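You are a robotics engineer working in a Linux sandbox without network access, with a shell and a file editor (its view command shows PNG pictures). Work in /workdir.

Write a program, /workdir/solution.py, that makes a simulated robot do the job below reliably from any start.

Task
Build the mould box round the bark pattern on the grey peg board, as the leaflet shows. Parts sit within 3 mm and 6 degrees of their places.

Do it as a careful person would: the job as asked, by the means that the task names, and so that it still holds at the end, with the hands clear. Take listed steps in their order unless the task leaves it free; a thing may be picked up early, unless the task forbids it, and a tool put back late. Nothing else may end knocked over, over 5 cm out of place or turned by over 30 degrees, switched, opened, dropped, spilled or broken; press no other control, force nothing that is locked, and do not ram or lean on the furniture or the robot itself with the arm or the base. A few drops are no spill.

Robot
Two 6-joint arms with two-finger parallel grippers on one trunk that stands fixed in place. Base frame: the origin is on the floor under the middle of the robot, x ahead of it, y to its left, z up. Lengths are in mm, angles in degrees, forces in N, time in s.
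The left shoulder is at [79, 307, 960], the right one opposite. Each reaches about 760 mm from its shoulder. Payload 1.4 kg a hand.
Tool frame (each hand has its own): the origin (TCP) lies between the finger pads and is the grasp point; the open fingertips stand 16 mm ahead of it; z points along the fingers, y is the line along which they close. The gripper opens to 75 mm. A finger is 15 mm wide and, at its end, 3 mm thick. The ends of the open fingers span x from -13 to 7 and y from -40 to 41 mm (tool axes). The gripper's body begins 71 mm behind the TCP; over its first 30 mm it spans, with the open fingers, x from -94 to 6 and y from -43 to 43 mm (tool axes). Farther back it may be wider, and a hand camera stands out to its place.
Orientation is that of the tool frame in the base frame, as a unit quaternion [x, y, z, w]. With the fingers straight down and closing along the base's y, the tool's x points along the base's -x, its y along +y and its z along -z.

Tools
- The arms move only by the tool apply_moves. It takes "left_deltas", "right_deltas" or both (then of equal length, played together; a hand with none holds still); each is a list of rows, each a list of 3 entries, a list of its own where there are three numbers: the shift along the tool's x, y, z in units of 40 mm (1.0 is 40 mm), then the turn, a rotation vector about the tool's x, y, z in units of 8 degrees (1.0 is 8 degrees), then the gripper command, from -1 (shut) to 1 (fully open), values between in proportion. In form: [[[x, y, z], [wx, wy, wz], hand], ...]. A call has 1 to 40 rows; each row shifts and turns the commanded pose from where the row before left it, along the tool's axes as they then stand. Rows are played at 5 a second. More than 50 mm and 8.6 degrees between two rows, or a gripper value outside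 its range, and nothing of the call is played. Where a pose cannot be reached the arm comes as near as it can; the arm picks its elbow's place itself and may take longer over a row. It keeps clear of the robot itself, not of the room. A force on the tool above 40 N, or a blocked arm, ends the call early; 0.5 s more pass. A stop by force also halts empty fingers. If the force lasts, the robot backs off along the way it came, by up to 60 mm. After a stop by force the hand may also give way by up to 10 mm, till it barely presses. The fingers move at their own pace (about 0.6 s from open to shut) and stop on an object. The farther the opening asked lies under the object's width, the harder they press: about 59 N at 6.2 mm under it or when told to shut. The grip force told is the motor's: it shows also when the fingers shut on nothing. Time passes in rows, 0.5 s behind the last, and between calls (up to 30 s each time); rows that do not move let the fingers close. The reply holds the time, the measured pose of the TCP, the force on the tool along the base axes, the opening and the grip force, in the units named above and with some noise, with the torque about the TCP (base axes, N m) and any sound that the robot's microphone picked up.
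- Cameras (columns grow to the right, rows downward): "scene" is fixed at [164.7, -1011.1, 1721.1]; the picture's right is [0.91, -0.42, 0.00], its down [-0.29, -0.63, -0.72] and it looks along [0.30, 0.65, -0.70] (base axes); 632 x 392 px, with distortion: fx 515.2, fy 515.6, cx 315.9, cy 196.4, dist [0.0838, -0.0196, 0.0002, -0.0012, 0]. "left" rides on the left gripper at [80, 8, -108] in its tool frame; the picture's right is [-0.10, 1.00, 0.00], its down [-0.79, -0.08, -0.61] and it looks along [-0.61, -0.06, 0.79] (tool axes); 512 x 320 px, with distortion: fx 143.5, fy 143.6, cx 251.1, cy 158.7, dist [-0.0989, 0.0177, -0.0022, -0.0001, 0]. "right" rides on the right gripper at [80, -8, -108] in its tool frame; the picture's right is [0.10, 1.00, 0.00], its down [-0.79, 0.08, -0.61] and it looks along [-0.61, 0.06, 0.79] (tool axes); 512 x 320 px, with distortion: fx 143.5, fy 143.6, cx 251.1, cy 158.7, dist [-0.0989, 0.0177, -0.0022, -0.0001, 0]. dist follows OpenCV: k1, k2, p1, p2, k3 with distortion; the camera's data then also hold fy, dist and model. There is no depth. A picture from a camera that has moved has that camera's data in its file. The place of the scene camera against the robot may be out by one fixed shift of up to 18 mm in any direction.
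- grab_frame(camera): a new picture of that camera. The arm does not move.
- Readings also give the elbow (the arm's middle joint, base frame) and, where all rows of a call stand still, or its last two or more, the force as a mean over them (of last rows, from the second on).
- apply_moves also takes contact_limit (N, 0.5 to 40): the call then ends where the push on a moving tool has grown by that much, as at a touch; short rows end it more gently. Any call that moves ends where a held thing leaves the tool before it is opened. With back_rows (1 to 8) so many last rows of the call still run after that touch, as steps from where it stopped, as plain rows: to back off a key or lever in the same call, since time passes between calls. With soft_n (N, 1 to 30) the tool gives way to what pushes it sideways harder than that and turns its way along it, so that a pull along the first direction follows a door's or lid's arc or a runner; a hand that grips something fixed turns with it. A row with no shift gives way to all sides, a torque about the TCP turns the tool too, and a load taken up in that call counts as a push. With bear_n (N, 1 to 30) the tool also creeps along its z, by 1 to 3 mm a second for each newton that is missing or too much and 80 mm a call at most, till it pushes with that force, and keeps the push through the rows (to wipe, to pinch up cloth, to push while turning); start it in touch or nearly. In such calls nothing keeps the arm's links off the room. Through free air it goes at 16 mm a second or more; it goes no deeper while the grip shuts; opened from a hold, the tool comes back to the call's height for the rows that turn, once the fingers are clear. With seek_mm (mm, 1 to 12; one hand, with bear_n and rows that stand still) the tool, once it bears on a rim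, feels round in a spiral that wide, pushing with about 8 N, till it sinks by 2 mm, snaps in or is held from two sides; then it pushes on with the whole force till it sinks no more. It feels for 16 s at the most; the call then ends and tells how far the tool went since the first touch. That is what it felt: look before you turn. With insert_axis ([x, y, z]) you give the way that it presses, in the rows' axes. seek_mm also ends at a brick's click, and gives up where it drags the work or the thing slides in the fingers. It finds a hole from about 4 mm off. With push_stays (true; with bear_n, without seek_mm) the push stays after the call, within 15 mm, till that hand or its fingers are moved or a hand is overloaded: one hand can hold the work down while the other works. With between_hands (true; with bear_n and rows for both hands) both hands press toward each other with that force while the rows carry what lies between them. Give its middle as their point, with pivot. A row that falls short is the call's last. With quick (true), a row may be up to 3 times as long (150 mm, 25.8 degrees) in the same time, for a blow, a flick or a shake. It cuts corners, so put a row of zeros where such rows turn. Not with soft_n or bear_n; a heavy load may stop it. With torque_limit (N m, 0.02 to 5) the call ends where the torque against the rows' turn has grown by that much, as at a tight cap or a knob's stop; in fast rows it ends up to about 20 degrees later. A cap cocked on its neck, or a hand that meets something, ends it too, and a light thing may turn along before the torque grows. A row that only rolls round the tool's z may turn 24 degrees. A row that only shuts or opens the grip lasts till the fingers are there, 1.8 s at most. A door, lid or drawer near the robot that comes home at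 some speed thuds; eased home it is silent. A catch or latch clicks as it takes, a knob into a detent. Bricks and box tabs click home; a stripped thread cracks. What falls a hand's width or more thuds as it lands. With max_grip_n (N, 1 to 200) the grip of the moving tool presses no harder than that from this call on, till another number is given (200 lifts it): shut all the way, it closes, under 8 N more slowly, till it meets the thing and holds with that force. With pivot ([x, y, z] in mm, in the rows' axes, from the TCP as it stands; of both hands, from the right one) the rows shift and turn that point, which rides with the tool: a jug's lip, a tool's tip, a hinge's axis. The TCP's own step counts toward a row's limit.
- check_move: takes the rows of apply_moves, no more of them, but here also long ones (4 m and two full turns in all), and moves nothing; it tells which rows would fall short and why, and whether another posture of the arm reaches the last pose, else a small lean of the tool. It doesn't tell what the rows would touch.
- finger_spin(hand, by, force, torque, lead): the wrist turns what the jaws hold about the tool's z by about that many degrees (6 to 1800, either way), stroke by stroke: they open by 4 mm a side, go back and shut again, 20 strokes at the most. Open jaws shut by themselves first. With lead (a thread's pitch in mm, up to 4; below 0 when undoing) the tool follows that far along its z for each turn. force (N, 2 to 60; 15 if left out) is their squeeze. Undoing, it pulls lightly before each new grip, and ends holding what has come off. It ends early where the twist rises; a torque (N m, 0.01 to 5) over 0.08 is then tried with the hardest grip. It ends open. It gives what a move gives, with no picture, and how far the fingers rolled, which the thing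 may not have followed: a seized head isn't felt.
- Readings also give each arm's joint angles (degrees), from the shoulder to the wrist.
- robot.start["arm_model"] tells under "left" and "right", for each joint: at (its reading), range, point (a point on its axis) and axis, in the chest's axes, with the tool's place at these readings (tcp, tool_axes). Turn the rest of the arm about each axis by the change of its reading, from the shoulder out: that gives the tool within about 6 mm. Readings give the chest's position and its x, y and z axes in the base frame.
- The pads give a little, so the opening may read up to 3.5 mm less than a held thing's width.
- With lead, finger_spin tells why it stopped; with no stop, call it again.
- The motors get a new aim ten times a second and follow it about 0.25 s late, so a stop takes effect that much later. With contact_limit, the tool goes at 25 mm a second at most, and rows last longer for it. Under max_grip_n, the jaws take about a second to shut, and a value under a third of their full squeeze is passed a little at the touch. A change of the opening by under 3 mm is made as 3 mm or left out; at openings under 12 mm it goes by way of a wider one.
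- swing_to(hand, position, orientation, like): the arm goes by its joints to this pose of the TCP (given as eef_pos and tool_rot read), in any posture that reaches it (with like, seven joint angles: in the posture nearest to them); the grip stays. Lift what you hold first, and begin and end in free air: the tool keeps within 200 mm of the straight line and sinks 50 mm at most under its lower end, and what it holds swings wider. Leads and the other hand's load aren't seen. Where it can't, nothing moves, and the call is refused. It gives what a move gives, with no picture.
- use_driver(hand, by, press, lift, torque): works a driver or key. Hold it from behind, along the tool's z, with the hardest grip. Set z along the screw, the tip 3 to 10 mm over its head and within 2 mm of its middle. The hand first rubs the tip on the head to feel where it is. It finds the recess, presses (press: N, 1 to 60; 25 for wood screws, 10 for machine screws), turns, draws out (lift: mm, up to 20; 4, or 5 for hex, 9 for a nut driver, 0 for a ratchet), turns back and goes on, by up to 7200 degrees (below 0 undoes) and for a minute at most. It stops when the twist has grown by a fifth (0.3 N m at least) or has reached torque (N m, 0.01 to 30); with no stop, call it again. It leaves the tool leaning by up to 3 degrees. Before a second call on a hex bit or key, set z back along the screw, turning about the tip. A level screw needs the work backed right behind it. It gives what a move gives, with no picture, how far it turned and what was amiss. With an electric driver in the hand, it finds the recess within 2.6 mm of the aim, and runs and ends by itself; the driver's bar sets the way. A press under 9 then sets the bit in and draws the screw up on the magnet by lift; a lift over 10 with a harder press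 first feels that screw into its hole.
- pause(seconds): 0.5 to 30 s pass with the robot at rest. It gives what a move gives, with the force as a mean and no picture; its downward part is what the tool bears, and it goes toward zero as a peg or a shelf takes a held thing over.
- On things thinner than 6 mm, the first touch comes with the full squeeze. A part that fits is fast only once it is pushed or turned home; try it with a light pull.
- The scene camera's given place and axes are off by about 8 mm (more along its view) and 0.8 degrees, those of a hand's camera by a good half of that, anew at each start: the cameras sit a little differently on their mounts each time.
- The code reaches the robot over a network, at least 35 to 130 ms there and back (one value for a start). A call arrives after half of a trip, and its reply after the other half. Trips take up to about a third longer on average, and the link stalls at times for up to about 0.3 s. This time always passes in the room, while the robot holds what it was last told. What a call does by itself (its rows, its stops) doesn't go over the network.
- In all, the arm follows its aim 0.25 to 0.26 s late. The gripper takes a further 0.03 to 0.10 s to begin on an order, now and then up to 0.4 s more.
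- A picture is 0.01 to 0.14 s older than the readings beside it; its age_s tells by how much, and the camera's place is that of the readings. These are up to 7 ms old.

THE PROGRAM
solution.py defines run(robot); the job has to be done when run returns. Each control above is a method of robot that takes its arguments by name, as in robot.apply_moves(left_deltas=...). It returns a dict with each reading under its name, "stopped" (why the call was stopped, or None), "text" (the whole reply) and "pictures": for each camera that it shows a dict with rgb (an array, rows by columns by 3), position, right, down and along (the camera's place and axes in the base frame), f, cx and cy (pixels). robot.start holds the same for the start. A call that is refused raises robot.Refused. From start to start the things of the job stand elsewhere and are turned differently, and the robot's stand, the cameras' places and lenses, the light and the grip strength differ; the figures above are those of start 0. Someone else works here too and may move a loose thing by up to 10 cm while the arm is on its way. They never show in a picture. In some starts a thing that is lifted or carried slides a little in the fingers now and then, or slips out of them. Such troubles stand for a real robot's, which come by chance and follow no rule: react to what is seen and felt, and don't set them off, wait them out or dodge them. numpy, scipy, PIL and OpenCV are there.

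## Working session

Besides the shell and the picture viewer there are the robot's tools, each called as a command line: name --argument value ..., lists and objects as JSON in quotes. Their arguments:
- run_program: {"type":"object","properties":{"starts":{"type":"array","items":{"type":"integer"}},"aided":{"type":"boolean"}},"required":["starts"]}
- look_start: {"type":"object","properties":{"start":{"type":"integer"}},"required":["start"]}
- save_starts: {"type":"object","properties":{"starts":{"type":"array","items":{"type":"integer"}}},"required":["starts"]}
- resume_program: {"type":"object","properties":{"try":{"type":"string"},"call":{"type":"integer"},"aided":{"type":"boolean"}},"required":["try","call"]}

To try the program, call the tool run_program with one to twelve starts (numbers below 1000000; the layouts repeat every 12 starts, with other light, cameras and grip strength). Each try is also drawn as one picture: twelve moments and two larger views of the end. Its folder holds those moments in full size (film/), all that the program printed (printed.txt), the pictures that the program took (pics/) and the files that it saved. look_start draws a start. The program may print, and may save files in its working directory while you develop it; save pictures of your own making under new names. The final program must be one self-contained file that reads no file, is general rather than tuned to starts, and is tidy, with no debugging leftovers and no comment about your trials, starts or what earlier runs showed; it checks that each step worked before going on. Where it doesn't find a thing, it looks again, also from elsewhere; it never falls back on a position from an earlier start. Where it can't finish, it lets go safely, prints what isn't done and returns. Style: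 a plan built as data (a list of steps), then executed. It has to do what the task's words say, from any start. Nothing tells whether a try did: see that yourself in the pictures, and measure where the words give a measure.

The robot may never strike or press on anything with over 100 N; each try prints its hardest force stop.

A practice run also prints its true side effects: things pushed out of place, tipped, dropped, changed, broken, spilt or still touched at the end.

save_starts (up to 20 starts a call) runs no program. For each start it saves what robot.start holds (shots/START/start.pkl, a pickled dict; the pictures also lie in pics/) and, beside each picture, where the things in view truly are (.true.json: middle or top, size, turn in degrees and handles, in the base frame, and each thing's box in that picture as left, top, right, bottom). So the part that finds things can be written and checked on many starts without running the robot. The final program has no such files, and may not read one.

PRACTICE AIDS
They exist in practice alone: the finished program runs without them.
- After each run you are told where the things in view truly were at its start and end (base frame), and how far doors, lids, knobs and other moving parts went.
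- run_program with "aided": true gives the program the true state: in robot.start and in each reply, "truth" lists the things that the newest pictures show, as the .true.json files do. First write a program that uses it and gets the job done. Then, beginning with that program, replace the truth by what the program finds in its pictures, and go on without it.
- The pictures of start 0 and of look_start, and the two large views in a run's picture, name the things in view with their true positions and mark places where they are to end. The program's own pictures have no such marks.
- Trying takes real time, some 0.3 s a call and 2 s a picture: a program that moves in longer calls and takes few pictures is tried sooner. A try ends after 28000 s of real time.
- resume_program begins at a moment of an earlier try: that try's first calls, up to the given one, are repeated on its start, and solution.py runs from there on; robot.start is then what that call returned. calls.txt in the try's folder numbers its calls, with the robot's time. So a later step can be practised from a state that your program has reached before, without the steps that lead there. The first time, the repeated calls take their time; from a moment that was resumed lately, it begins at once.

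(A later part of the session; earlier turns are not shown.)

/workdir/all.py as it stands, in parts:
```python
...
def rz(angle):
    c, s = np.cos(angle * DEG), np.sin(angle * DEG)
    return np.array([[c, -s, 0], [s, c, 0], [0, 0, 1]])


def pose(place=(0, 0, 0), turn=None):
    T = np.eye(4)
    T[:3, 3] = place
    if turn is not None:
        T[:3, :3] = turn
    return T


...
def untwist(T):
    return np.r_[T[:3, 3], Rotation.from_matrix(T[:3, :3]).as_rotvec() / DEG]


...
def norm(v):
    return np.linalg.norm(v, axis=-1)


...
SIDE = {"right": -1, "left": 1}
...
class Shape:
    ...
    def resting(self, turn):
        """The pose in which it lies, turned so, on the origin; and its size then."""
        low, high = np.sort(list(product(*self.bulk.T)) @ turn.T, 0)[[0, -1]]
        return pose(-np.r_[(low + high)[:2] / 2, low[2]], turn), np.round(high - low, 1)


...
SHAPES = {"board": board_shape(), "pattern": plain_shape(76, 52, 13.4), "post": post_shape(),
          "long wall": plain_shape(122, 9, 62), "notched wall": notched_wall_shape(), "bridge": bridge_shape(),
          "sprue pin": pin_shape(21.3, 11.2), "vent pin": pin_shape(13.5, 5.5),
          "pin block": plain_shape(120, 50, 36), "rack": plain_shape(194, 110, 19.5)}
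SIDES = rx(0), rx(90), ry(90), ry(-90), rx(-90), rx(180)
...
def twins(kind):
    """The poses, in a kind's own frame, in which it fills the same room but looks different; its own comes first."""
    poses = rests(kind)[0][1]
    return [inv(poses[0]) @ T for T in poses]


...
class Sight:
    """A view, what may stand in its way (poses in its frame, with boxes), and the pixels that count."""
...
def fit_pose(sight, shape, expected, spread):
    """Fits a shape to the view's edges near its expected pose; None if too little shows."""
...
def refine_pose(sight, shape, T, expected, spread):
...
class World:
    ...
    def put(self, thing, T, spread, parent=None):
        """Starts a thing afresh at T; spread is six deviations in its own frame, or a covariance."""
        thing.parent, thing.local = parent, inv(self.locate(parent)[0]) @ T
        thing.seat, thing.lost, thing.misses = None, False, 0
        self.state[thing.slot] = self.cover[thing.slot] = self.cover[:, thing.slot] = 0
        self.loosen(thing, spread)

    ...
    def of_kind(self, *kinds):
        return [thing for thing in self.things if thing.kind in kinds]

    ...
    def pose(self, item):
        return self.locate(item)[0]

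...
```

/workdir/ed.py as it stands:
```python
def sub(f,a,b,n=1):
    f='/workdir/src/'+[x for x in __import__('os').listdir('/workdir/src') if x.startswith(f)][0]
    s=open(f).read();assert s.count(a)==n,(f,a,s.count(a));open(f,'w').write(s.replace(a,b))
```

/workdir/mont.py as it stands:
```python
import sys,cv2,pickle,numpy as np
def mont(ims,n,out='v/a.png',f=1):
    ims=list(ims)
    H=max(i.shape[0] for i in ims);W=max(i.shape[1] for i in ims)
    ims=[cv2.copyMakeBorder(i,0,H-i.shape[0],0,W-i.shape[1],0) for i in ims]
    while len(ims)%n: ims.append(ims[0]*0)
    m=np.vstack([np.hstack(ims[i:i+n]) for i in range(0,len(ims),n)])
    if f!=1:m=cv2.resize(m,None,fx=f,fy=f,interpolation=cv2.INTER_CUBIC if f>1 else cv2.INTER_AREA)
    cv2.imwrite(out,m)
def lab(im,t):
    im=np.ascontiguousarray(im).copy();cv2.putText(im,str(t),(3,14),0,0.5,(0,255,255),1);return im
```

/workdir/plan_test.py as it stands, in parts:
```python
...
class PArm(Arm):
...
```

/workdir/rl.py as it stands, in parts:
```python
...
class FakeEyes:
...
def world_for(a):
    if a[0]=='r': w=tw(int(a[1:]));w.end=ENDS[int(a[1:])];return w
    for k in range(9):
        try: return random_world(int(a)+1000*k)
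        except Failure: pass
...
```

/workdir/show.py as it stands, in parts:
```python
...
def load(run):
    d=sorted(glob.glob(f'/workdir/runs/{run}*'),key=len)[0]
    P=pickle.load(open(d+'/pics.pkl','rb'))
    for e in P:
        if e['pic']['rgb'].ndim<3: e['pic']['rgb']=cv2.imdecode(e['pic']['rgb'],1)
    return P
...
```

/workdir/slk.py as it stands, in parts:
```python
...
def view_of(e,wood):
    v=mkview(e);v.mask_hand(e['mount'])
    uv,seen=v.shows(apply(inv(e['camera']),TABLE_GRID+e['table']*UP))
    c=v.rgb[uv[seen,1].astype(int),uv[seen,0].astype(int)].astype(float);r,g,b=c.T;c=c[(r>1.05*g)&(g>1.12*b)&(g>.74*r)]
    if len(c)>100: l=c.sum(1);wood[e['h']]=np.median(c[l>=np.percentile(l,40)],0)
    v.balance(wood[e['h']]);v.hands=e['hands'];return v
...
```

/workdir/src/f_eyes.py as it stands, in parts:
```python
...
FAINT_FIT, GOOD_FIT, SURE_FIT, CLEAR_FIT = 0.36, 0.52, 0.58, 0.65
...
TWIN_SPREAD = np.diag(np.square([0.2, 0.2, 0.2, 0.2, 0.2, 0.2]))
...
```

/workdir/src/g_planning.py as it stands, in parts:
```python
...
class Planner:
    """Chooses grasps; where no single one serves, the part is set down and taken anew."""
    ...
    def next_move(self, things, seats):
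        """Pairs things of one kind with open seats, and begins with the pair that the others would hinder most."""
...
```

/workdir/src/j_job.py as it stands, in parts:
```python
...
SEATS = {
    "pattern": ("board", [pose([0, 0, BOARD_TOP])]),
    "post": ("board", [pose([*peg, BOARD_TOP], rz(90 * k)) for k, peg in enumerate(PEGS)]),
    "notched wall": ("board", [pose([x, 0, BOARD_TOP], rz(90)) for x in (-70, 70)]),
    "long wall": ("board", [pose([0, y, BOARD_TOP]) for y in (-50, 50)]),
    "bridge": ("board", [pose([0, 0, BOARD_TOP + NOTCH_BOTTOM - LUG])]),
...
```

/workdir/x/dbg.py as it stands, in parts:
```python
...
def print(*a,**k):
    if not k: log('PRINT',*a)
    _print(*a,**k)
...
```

```bash
cd /workdir && python3 - <<'EOF'
import pickle
P=pickle.load(open('runs/024_start64/pics.pkl','rb'));pickle.dump(P[:130],open('runs/024_start64/pics.pkl','wb'))
EOF
ls runs/024_start64/pics | wc -l; du -sh runs/024_start64/*; df -h /workdir | tail -1
cat > vt.py <<'EOF'
from slk import *
run=sys.argv[1];k=int(sys.argv[2]);P=load(run);wood={}
for i,e in enumerate(P):
    if 'world' not in e: continue
    v=view_of(e,wood)
    if not int(sys.argv[3])<=i<=int(sys.argv[4]): continue
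    kind,T,lost=e['world'][k]
    if lost or norm(T[:3,3])>440: continue
    bl=v.hands+[(X,SHAPES[kk].boxes) for j,(kk,X,l) in enumerate(e['world']) if j!=k and not l]
    s=Sight(v,bl,v.free_between if e['load']==kind else None);sh=SHAPES[kind]
    f=fit_pose(s,sh,T,np.diag(np.square([.7,.7,.6,.4,.4,.5])))
    if not f or len(f.points)<25: continue
    O=[refine_pose(s,sh,f.pose@t,f.pose@t,TWIN_SPREAD) for t in twins(kind)]
    if all(O): print(i,e['h'][0],'d %.0f n %d sup %.2f'%(norm(T[:3,3]),len(f.points),f.support),np.array([(o.support-O[0].support)*len(f.points)**.5 for o in O[1:]]),[len(o.points) for o in O[:4]])
EOF
export OMP_NUM_THREADS=1; python3 -c "
from dev import *
for t in twins('post'): print(untwist(t)[3:].round(),end='')"; echo; python3 vt.py 024_start64 10 14 67; python3 show.py 024_start64 62:post:0 63:post:0 64:post:0 65:post:0
```

```text
4374
204K	runs/024_start64/calls.txt
256K	runs/024_start64/debug.txt
2.9M	runs/024_start64/film
1.4M	runs/024_start64/film.png
423M	runs/024_start64/pics
27M	runs/024_start64/pics.pkl
4.0K	runs/024_start64/printed.txt
120K	runs/024_start64/solution.py
/dev/vda        252G  5.5G   76G   7% /
[0. 0. 0.][ 0.  0. 90.][  0.   0. 180.][ -0.  -0. -90.][180.   0.   0.][127. 127.   0.][  0. 180.   0.][ 127. -127.   -0.]
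27 l d 343 n 172 sup 0.60 [-0.04  1.27  1.49  1.62  0.51  0.18  0.4 ] [172, 124, 66, 118]
28 r d 276 n 130 sup 0.66 [-1.43 -2.36 -0.44 -2.62 -1.56 -2.76 -3.98] [130, 109, 57, 70]
29 l d 343 n 172 sup 0.61 [-0.31  0.97  1.69  1.76  0.55 -0.32  0.01] [173, 121, 67, 117]
39 r d 202 n 234 sup 0.74 [-3.77 -6.46 -4.29 -6.88 -4.22 -7.1  -7.92] [234, 181, 236, 297]
40 r d 186 n 308 sup 0.60 [-3.96 -6.8  -3.84 -5.66 -2.76 -5.92 -7.94] [309, 182, 266, 396]
41 r d 175 n 404 sup 0.58 [-3.32 -6.16 -3.03 -3.34 -0.56 -3.06 -5.52] [404, 245, 268, 487]
52 r d 223 n 133 sup 0.59 [-0.77 -2.4  -1.28 -2.99 -1.85 -2.16 -3.52] [133, 133, 89, 89]
53 r d 177 n 186 sup 0.59 [-0.67 -2.17 -0.97 -2.84 -1.88 -2.21 -3.62] [186, 188, 117, 115]
54 r d 149 n 187 sup 0.53 [-0.59 -3.46 -2.09 -3.53 -1.74 -1.39 -4.01] [221, 223, 91, 88]
55 r d 149 n 187 sup 0.57 [-0.41 -2.09 -0.88 -1.42 -0.67 -0.92 -1.82] [187, 190, 90, 88]
56 l d 232 n 208 sup 0.81 [-0.73 -1.14 -2.45 -3.06 -0.27 -1.32 -2.12] [208, 166, 82, 123]
57 r d 179 n 185 sup 0.50 [-0.4  -2.62 -1.31 -2.63 -1.42 -1.66 -3.36] [185, 185, 115, 116]
58 l d 311 n 145 sup 0.62 [-0.76 -2.93 -0.96 -1.6  -1.   -1.79 -3.22] [144, 102, 67, 107]
59 l d 206 n 186 sup 0.72 [-0.98 -2.57 -0.98 -2.67 -2.28 -3.54 -4.31] [186, 116, 119, 192]
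60 l d 170 n 212 sup 0.60 [ 0.   -2.02 -0.68 -1.69 -1.42 -2.29 -3.21] [212, 121, 120, 216]
61 l d 148 n 193 sup 0.60 [1.15 0.78 0.07 0.92 0.87 2.07 1.84] [192, 85, 95, 202]
62 l d 148 n 194 sup 0.67 [ 0.85  1.1   0.13 -0.15 -0.28 -0.18 -0.26] [193, 85, 93, 204]
63 r d 284 n 153 sup 0.72 [-1.3   1.38 -1.53 -1.23  0.28 -0.79  0.71] [153, 97, 60, 111]
64 l d 148 n 192 sup 0.67 [ 1.61  1.51  0.32 -0.08 -0.23  0.68  0.72] [193, 85, 95, 204]
65 r d 309 n 96 sup 0.65 [-1.48  0.03 -0.34 -0.15  0.17 -1.16 -0.15] [96, 57, 38, 75]
66 l d 148 n 94 sup 0.85 [-1.49 -1.68 -0.16 -0.78 -0.62 -1.7  -1.82] [94, 205, 194, 85]
67 r d 305 n 41 sup 0.56 [ 0.51  0.59 -0.62 -0.58 -0.44  0.3   0.55] [41, 78, 103, 66]
```

View /workdir/v/a.png

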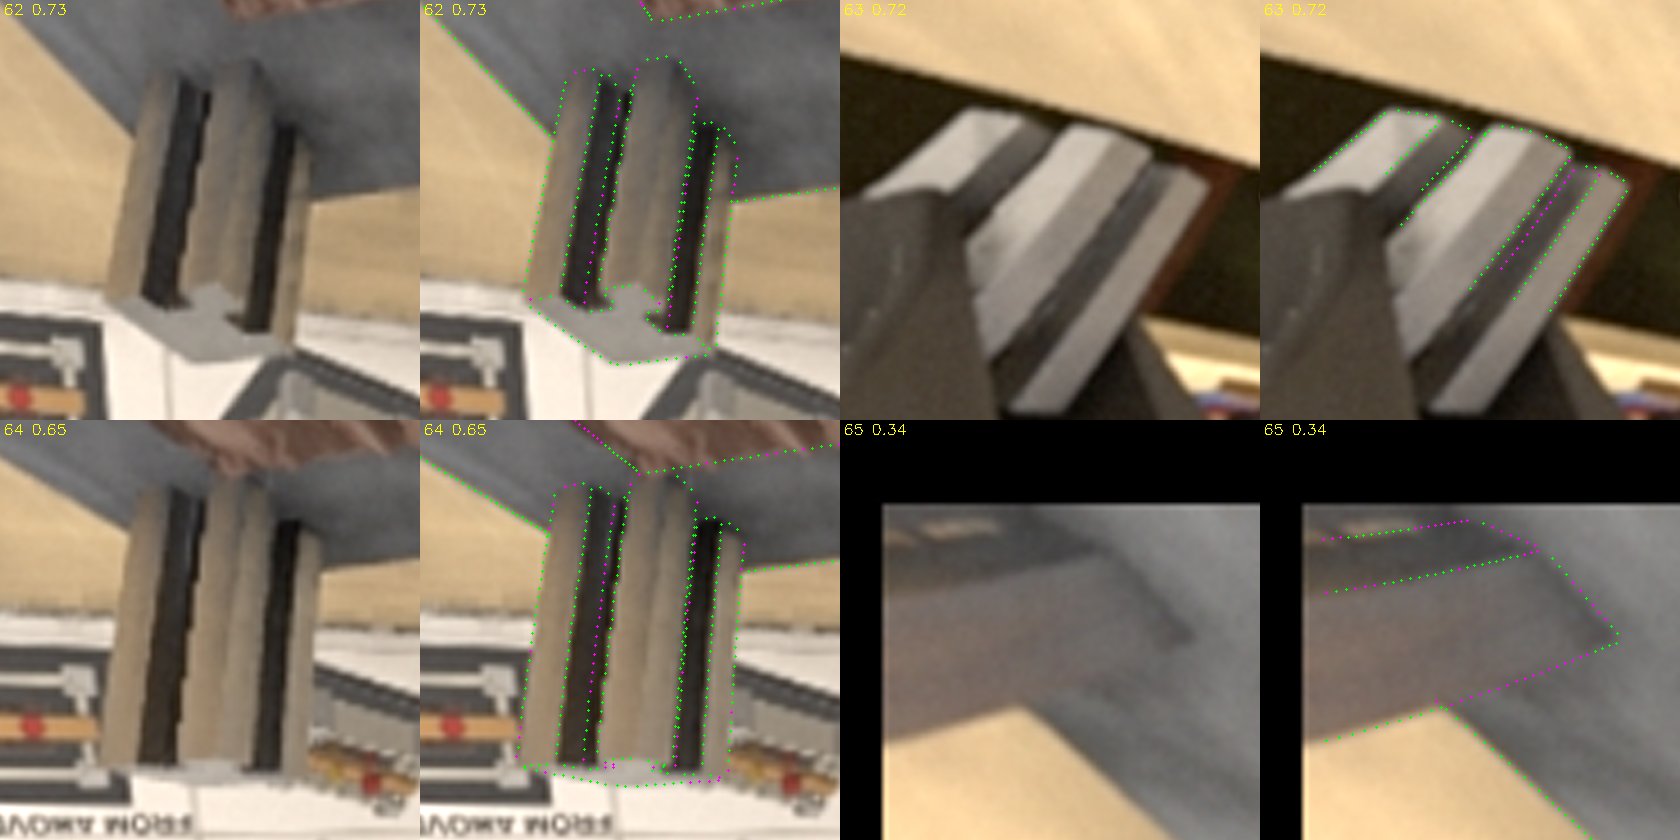

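```bash
cd /workdir && rm -rf runs/024_start64/pics runs/00* runs/01[0-8]*/pics; cat > vt2.py <<'EOF'
from slk import *
out=[]
for run in sys.argv[2:]:
  P=load(run);wood={}
  for i,e in enumerate(P):
    if 'world' not in e: continue
    v=view_of(e,wood)
    if i<14 or '64' in run and i>65: continue
    for k,(kind,T,lost) in enumerate(e['world']):
        if lost or len(twins(kind))<2 or norm(T[:3,3])>440: continue
        W=e['camera']@T;held=W[2,3]-e['table']>26 and 'pin' not in kind and kind!='bridge' or e['load']==kind and norm(T[:3,3])<200
        if not held and (i+k)%3: continue
        bl=v.hands+[(X,SHAPES[kk].boxes) for j,(kk,X,l) in enumerate(e['world']) if j!=k and not l]
        s=Sight(v,bl,v.free_between if e['load']==kind and held else None);sh=SHAPES[kind]
        if 'wall' in kind and e['load']==kind and held: continue
        f=fit_pose(s,sh,T,np.diag(np.square([.7,.7,.6,.4,.4,.5])))
        if not f or len(f.points)<25 or f.support<FAINT_FIT: continue
        O=[refine_pose(s,sh,f.pose@t,f.pose@t,TWIN_SPREAD) for t in twins(kind)]
        if all(O): out.append((run,i,k,kind,held,e['load']==kind,norm(T[:3,3]),np.array([(o.weights@o.points.trust,o.points.trust.sum(),len(o.points)) for o in O])))
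pickle.dump(out,open(sys.argv[1],'wb'))
EOF
export OMP_NUM_THREADS=1 OPENBLAS_NUM_THREADS=1; (python3 vt2.py /tmp/v1.pkl 024_start{60,61,63,64,65} & python3 vt2.py /tmp/v2.pkl 024_start{67,68,69,71}; wait)
cat > vt3.py <<'EOF'
from dev import *
D=pickle.load(open('/tmp/v1.pkl','rb'))+pickle.load(open('/tmp/v2.pkl','rb'))
for kind in ('post','notched wall','bridge','sprue pin','vent pin'):
    R=[d for d in D if d[3]==kind];print(kind,len(R))
    for name,f in [('share',lambda a:(a[:,0]/a[:,1]-a[0,0]/a[0,1])*a[0,2]**.5)]+[('b%.2f'%b,lambda a,b=b:((a[:,0]-b*a[:,1])-(a[0,0]-b*a[0,1]))/np.sqrt(a[:,1].mean())) for b in (.2,.28,.36,.44)]:
        L=np.array([f(d[7])[1:] for d in R]);print('  ',name,'wrong>0.3 %%',(100*(L>.3).mean(0)).round(),'max',L.max(0).round(1),'med',np.median(L,0).round(1))
EOF
python3 vt3.py
```

```text
post 1078
   share wrong>0.3 %% [3. 3. 4. 3. 3. 2. 3.] max [1.6 2.3 2.6 2.9 1.3 2.1 2.2] med [-1.4 -2.5 -1.4 -2.6 -1.7 -2.6 -3.4]
   b0.20 wrong>0.3 %% [ 2.  1.  2.  5. 14.  5.  2.] max [2.2 1.2 1.5 1.9 2.  2.3 1.4] med [-1.3 -2.3 -1.2 -2.  -1.  -2.  -2.8]
   b0.28 wrong>0.3 %% [ 2.  1.  1.  4. 13.  3.  1.] max [1.8 1.  1.2 1.7 1.8 2.  1.2] med [-1.3 -2.2 -1.3 -2.2 -1.1 -2.1 -2.8]
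   b0.36 wrong>0.3 %% [ 1.  1.  1.  3. 11.  3.  1.] max [1.5 0.9 1.  1.5 1.5 1.6 0.9] med [-1.3 -2.3 -1.3 -2.2 -1.3 -2.2 -2.9]
   b0.44 wrong>0.3 %% [1. 1. 1. 3. 9. 2. 1.] max [1.3 0.9 0.8 1.4 1.3 1.3 0.9] med [-1.3 -2.3 -1.3 -2.3 -1.4 -2.2 -3. ]
notched wall 420
   share wrong>0.3 %% [4.] max [1.] med [-0.9]
   b0.20 wrong>0.3 %% [4.] max [3.2] med [-1.]
   b0.28 wrong>0.3 %% [4.] max [2.8] med [-1.]
   b0.36 wrong>0.3 %% [4.] max [2.5] med [-1.]
   b0.44 wrong>0.3 %% [4.] max [2.2] med [-1.]
bridge 206
   share wrong>0.3 %% [2. 0. 0.] max [0.8 0.2 0.2] med [-1.6 -4.1 -4.1]
   b0.20 wrong>0.3 %% [2. 0. 0.] max [ 1.6 -0.5 -0.5] med [-1.7 -6.3 -6.3]
   b0.28 wrong>0.3 %% [2. 0. 0.] max [ 1.5 -0.5 -0.5] med [-1.7 -5.8 -5.8]
   b0.36 wrong>0.3 %% [1. 0. 0.] max [ 1.3 -0.4 -0.4] med [-1.7 -5.1 -5.1]
   b0.44 wrong>0.3 %% [1. 0. 0.] max [ 1.1 -0.3 -0.3] med [-1.7 -4.5 -4.5]
sprue pin 165
   share wrong>0.3 %% [0.] max [-1.5] med [-3.6]
   b0.20 wrong>0.3 %% [0.] max [0.2] med [-3.4]
   b0.28 wrong>0.3 %% [0.] max [-0.1] med [-3.5]
   b0.36 wrong>0.3 %% [0.] max [-0.4] med [-3.5]
   b0.44 wrong>0.3 %% [0.] max [-0.7] med [-3.6]
vent pin 115
   share wrong>0.3 %% [0.] max [0.2] med [-2.7]
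   b0.20 wrong>0.3 %% [0.] max [-0.7] med [-3.]
   b0.28 wrong>0.3 %% [0.] max [-1.1] med [-2.8]
   b0.36 wrong>0.3 %% [0.] max [-1.2] med [-2.7]
   b0.44 wrong>0.3 %% [0.] max [-0.8] med [-2.7]
```

```bash
cd /workdir && cat > vt3.py <<'EOF'
from dev import *
import collections
D=pickle.load(open('/tmp/v1.pkl','rb'))+pickle.load(open('/tmp/v2.pkl','rb'))
sh=lambda a:(a[:,0]/a[:,1]-a[0,0]/a[0,1])*a[0,2]**.5
tot=lambda a,b=.4:((a[:,0]-b*a[:,1])-(a[0,0]-b*a[0,1]))/np.sqrt(a[:,1].mean())
def agree(a):
    x,y=sh(a),tot(a,.36);return np.where(x*y>0,np.sign(x)*np.minimum(abs(x),abs(y)),0)
for kind in ('post','notched wall','bridge'):
    R=[d for d in D if d[3]==kind];print(kind,len(R))
    for name,f in [('share',sh),('tot.44',lambda a:tot(a,.44)),('tot.52',lambda a:tot(a,.52)),('mean',lambda a:(sh(a)+tot(a,.36))/2),('agree',agree)]:
        L=np.array([f(d[7])[1:] for d in R]);V=collections.defaultdict(lambda:0);ex=collections.defaultdict(lambda:0)
        for d,l in zip(R,L): V[d[0],d[2]]=np.maximum(V[d[0],d[2]]+l*(.33 if d[4] and d[5] else 1),0);ex[d[0],d[2]]=max(ex[d[0],d[2]],V[d[0],d[2]].max())
        print('  ',name,'>0.3%',(100*(L>.3).mean(0)).round(),'med',np.median(L,0).round(1),'rises',np.sort(list(ex.values()))[::-1][:5].round(1))
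EOF
python3 vt3.py
```

```text
post 1078
   share >0.3% [3. 3. 4. 3. 3. 2. 3.] med [-1.4 -2.5 -1.4 -2.6 -1.7 -2.6 -3.4] rises [3.2 2.5 2.3 2.2 1.8]
   tot.44 >0.3% [1. 1. 1. 3. 9. 2. 1.] med [-1.3 -2.3 -1.3 -2.3 -1.4 -2.2 -3. ] rises [4.  4.  3.9 1.7 1.5]
   tot.52 >0.3% [1. 1. 2. 2. 8. 2. 1.] med [-1.2 -2.3 -1.2 -2.4 -1.5 -2.3 -3.1] rises [3.1 3.  2.5 1.3 1.3]
   mean >0.3% [1. 1. 2. 3. 7. 2. 1.] med [-1.3 -2.4 -1.3 -2.4 -1.5 -2.3 -3.2] rises [2.9 2.8 2.3 1.5 1.4]
   agree >0.3% [1. 0. 0. 2. 3. 1. 1.] med [-1.1 -2.1 -1.1 -2.2 -1.2 -2.2 -2.9] rises [1.8 1.4 1.  0.9 0.9]
notched wall 420
   share >0.3% [4.] med [-0.9] rises [1.  0.9 0.8 0.8 0.7]
   tot.44 >0.3% [4.] med [-1.] rises [3.1 1.7 1.6 1.4 1.4]
   tot.52 >0.3% [5.] med [-0.9] rises [2.6 1.4 1.3 1.2 1.2]
   mean >0.3% [4.] med [-0.9] rises [1.9 1.3 1.2 1.1 0.9]
   agree >0.3% [2.] med [-0.8] rises [0.9 0.8 0.6 0.5 0.5]
bridge 206
   share >0.3% [2. 0. 0.] med [-1.6 -4.1 -4.1] rises [0.8 0.6 0.6 0.2 0.1]
   tot.44 >0.3% [1. 0. 0.] med [-1.7 -4.5 -4.5] rises [1.2 0.4 0.3 0.  0. ]
   tot.52 >0.3% [1. 0. 0.] med [-1.7 -3.9 -3.9] rises [1.  0.5 0.4 0.  0. ]
   mean >0.3% [1. 0. 0.] med [-1.7 -4.5 -4.5] rises [1.1 0.3 0.3 0.  0. ]
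   agree >0.3% [0. 0. 0.] med [-1.4 -4.  -4. ] rises [0.8 0.1 0.  0.  0. ]
```

```bash
cd /workdir && python3 - <<'EOF'
from ed import sub
sub('f','''                lead = np.array([other.support - others[0].support for other in others])
                thing.votes = np.maximum(thing.votes + lead * len(fit.points) ** 0.5, -4)''','''                shares, amounts = np.array([(other.support, other.points.trust.sum()) for other in others]).T
                scores = np.array([shares * len(fit.points) ** 0.5, (shares - FAINT_FIT) * amounts / amounts.mean() ** 0.5, 0 * shares])
                lead = np.median(scores - scores[:, :1], 0) / (3 if view.arm is thing.parent else 1)
                thing.votes = np.maximum(thing.votes + lead, -8)''')
sub('f','''"""Weighs a thing against its twins, and takes it for one of them once the views clearly say so."""''','''"""Weighs a thing against its twins, and takes it for one of them once the views clearly say so.

        A view counts as far as both the share and the amount of the edges that it bears out agree.
        """''')
sub('f','if telling and thing.seat is None and len(twins(thing.kind)) > 1:','if telling and len(twins(thing.kind)) > 1:')
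EOF
grep -A60 "left the tool" runs/024_start66/debug.txt | cut -c1-170 | grep -v "cands" | head; cat > t.py <<'EOF'
from rl import *
import resource,tracemalloc
w=world_for('r10');arms=[PArm(w,h) for h in SIDE];B=w.of_kind('board')[0];S=[w.pose(B)@x for x in SEATS['post'][1]];Q=w.of_kind('post')
for t,s in zip(Q[:3],S): w.put(t,s,[1]*6,B);t.seat=t.local
for side in SIDES[1:5]:
    w.put(Q[3],pose([317,-31,740],rz(0))@SHAPES['post'].resting(side)[0],[1]*6)
    t0=time.time();m=Planner(FakeEyes(w,arms,250)).next_move([Q[3]],[S[3]]);print(m.cost,m.seats,time.time()-t0,resource.getrusage(resource.RUSAGE_SELF).ru_maxrss/1e3,flush=True)
EOF
export OMP_NUM_THREADS=1; python3 t.py
```

```text
[399 564s]    !! stopped in row 5 (right hand): the held thing left the tool; the commanded pose is now the measured one []
[399 564s] PRINT Trying again: the right arm stopped in row 5 (right hand): the held thing left the tool; the commanded pose is now the measured one.
[406 572s]   pic 91 r   
[410 577s]   pic 92 r   
[414 583s]   pic 93 r   
[414 583s] ADOPT post12 [ 812.3 -171.1  762.3] yaw -167 tilt 92
[414 583s]       truth {'centre': [670.0, -329.0, 773.0], 'yaw': -98.0, 'tilt': 0} est centre [ 819.5 -203.3  761. ]
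[414 583s] PICK post11 right [ 673.2 -327.9  738.6] yaw -98 tilt 1 pitch 34>35 tcp [ 0.  0. 36.] cost 2.9 -> [454.8 -13.6 760.3] yaw -57 tilt 0 seat
[418 616s]   pic 94 r board0:0.79 post11:0.62   
[421 619s]    votes post12 [ 0.   0.1 -3.  -2.3 -1.5  0.8  0.8 -1.7]
25.12676045308273 False 6.638416290283203 755.26
25.185459342449935 False 6.2330169677734375 755.752
17.91044104354716 False 6.445591926574707 755.848
18.724263906842225 False 6.79504132270813 755.848
```

```bash
cd /workdir && grep -B6 -A200 "left the tool" runs/024_start66/debug.txt | grep "cands\|ADOPT\|PICK\|post12\|PRINT" | cut -c1-200 | head -30; python3 show.py 024_start66 90 91 92 93
```

```text
[376 526s] PICK post12 right [ 690.9 -412.1  738.8] yaw -131 tilt 0 pitch 45>45 tcp [ 0.  0. 36.] cost 4.9 -> [454.9 -13.7 760.4] yaw -57 tilt 0 seat
[383 545s]   pic 88 r post12:0.60   
[386 548s]   pic 89 r post12:0.60   
[398 561s]   pic 90 r post12:0.65  inhand [ 0.5  0.1  1.6 -0.1  0.1  0.3] err [ 2.4 -1.2  1.4] tilt 2/1
[399 564s] PRINT Trying again: the right arm stopped in row 5 (right hand): the held thing left the tool; the commanded pose is now the measured one.
[414 583s]    cands post [30. 30. 66.] 0.0 0.90 0.36 [ 824.6 -256.9  738.3] yaw 7 tilt 0 | 0.96 0.25 [ 753.2 -253.   738.6] yaw 4 tilt 0
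[414 583s]    cands post [30. 30. 66.] 0 0.90 0.42 [ 830.5 -256.   743.6] yaw 3 tilt 3 | 0.96 0.27 [ 784.  -265.1  759.5] yaw -74 tilt 17
[414 583s]    cands post [30. 30. 66.] 20 0.82 0.38 [ 790.5 -252.9  836.2] yaw 3 tilt 176 | 0.84 0.31 [ 739.7 -256.7  759.8] yaw -89 tilt 7
[414 583s]    cands post [66. 30. 30.] 0 0.96 0.56 [ 810.3 -170.5  763.5] yaw -164 tilt 93 | 1.08 0.48 [ 760.2 -402.2  752.7] yaw 24 tilt 88
[414 583s]    cands post [66. 30. 30.] 20 1.19 0.41 [ 833.7 -257.3  772.8] yaw 13 tilt 84 | 0.86 0.42 [ 755.  -183.7  762.4] yaw 14 tilt 92
[414 583s] ADOPT post12 [ 812.3 -171.1  762.3] yaw -167 tilt 92
[414 583s] PICK post11 right [ 673.2 -327.9  738.6] yaw -98 tilt 1 pitch 34>35 tcp [ 0.  0. 36.] cost 2.9 -> [454.8 -13.6 760.3] yaw -57 tilt 0 seat
[421 619s]    votes post12 [ 0.   0.1 -3.  -2.3 -1.5  0.8  0.8 -1.7]
[427 627s]    votes post12 [0. 0. 0. 0. 0. 0. 0. 0.]
[452 660s] PRINT Stopping: no hand has a way to go on.
[457 673s] PRINT Not done: set the four posts on their pegs; slide the notched walls into the grooves; slide the long walls into the grooves; lay the bridge in the notches; put the sprue pin in the re
```

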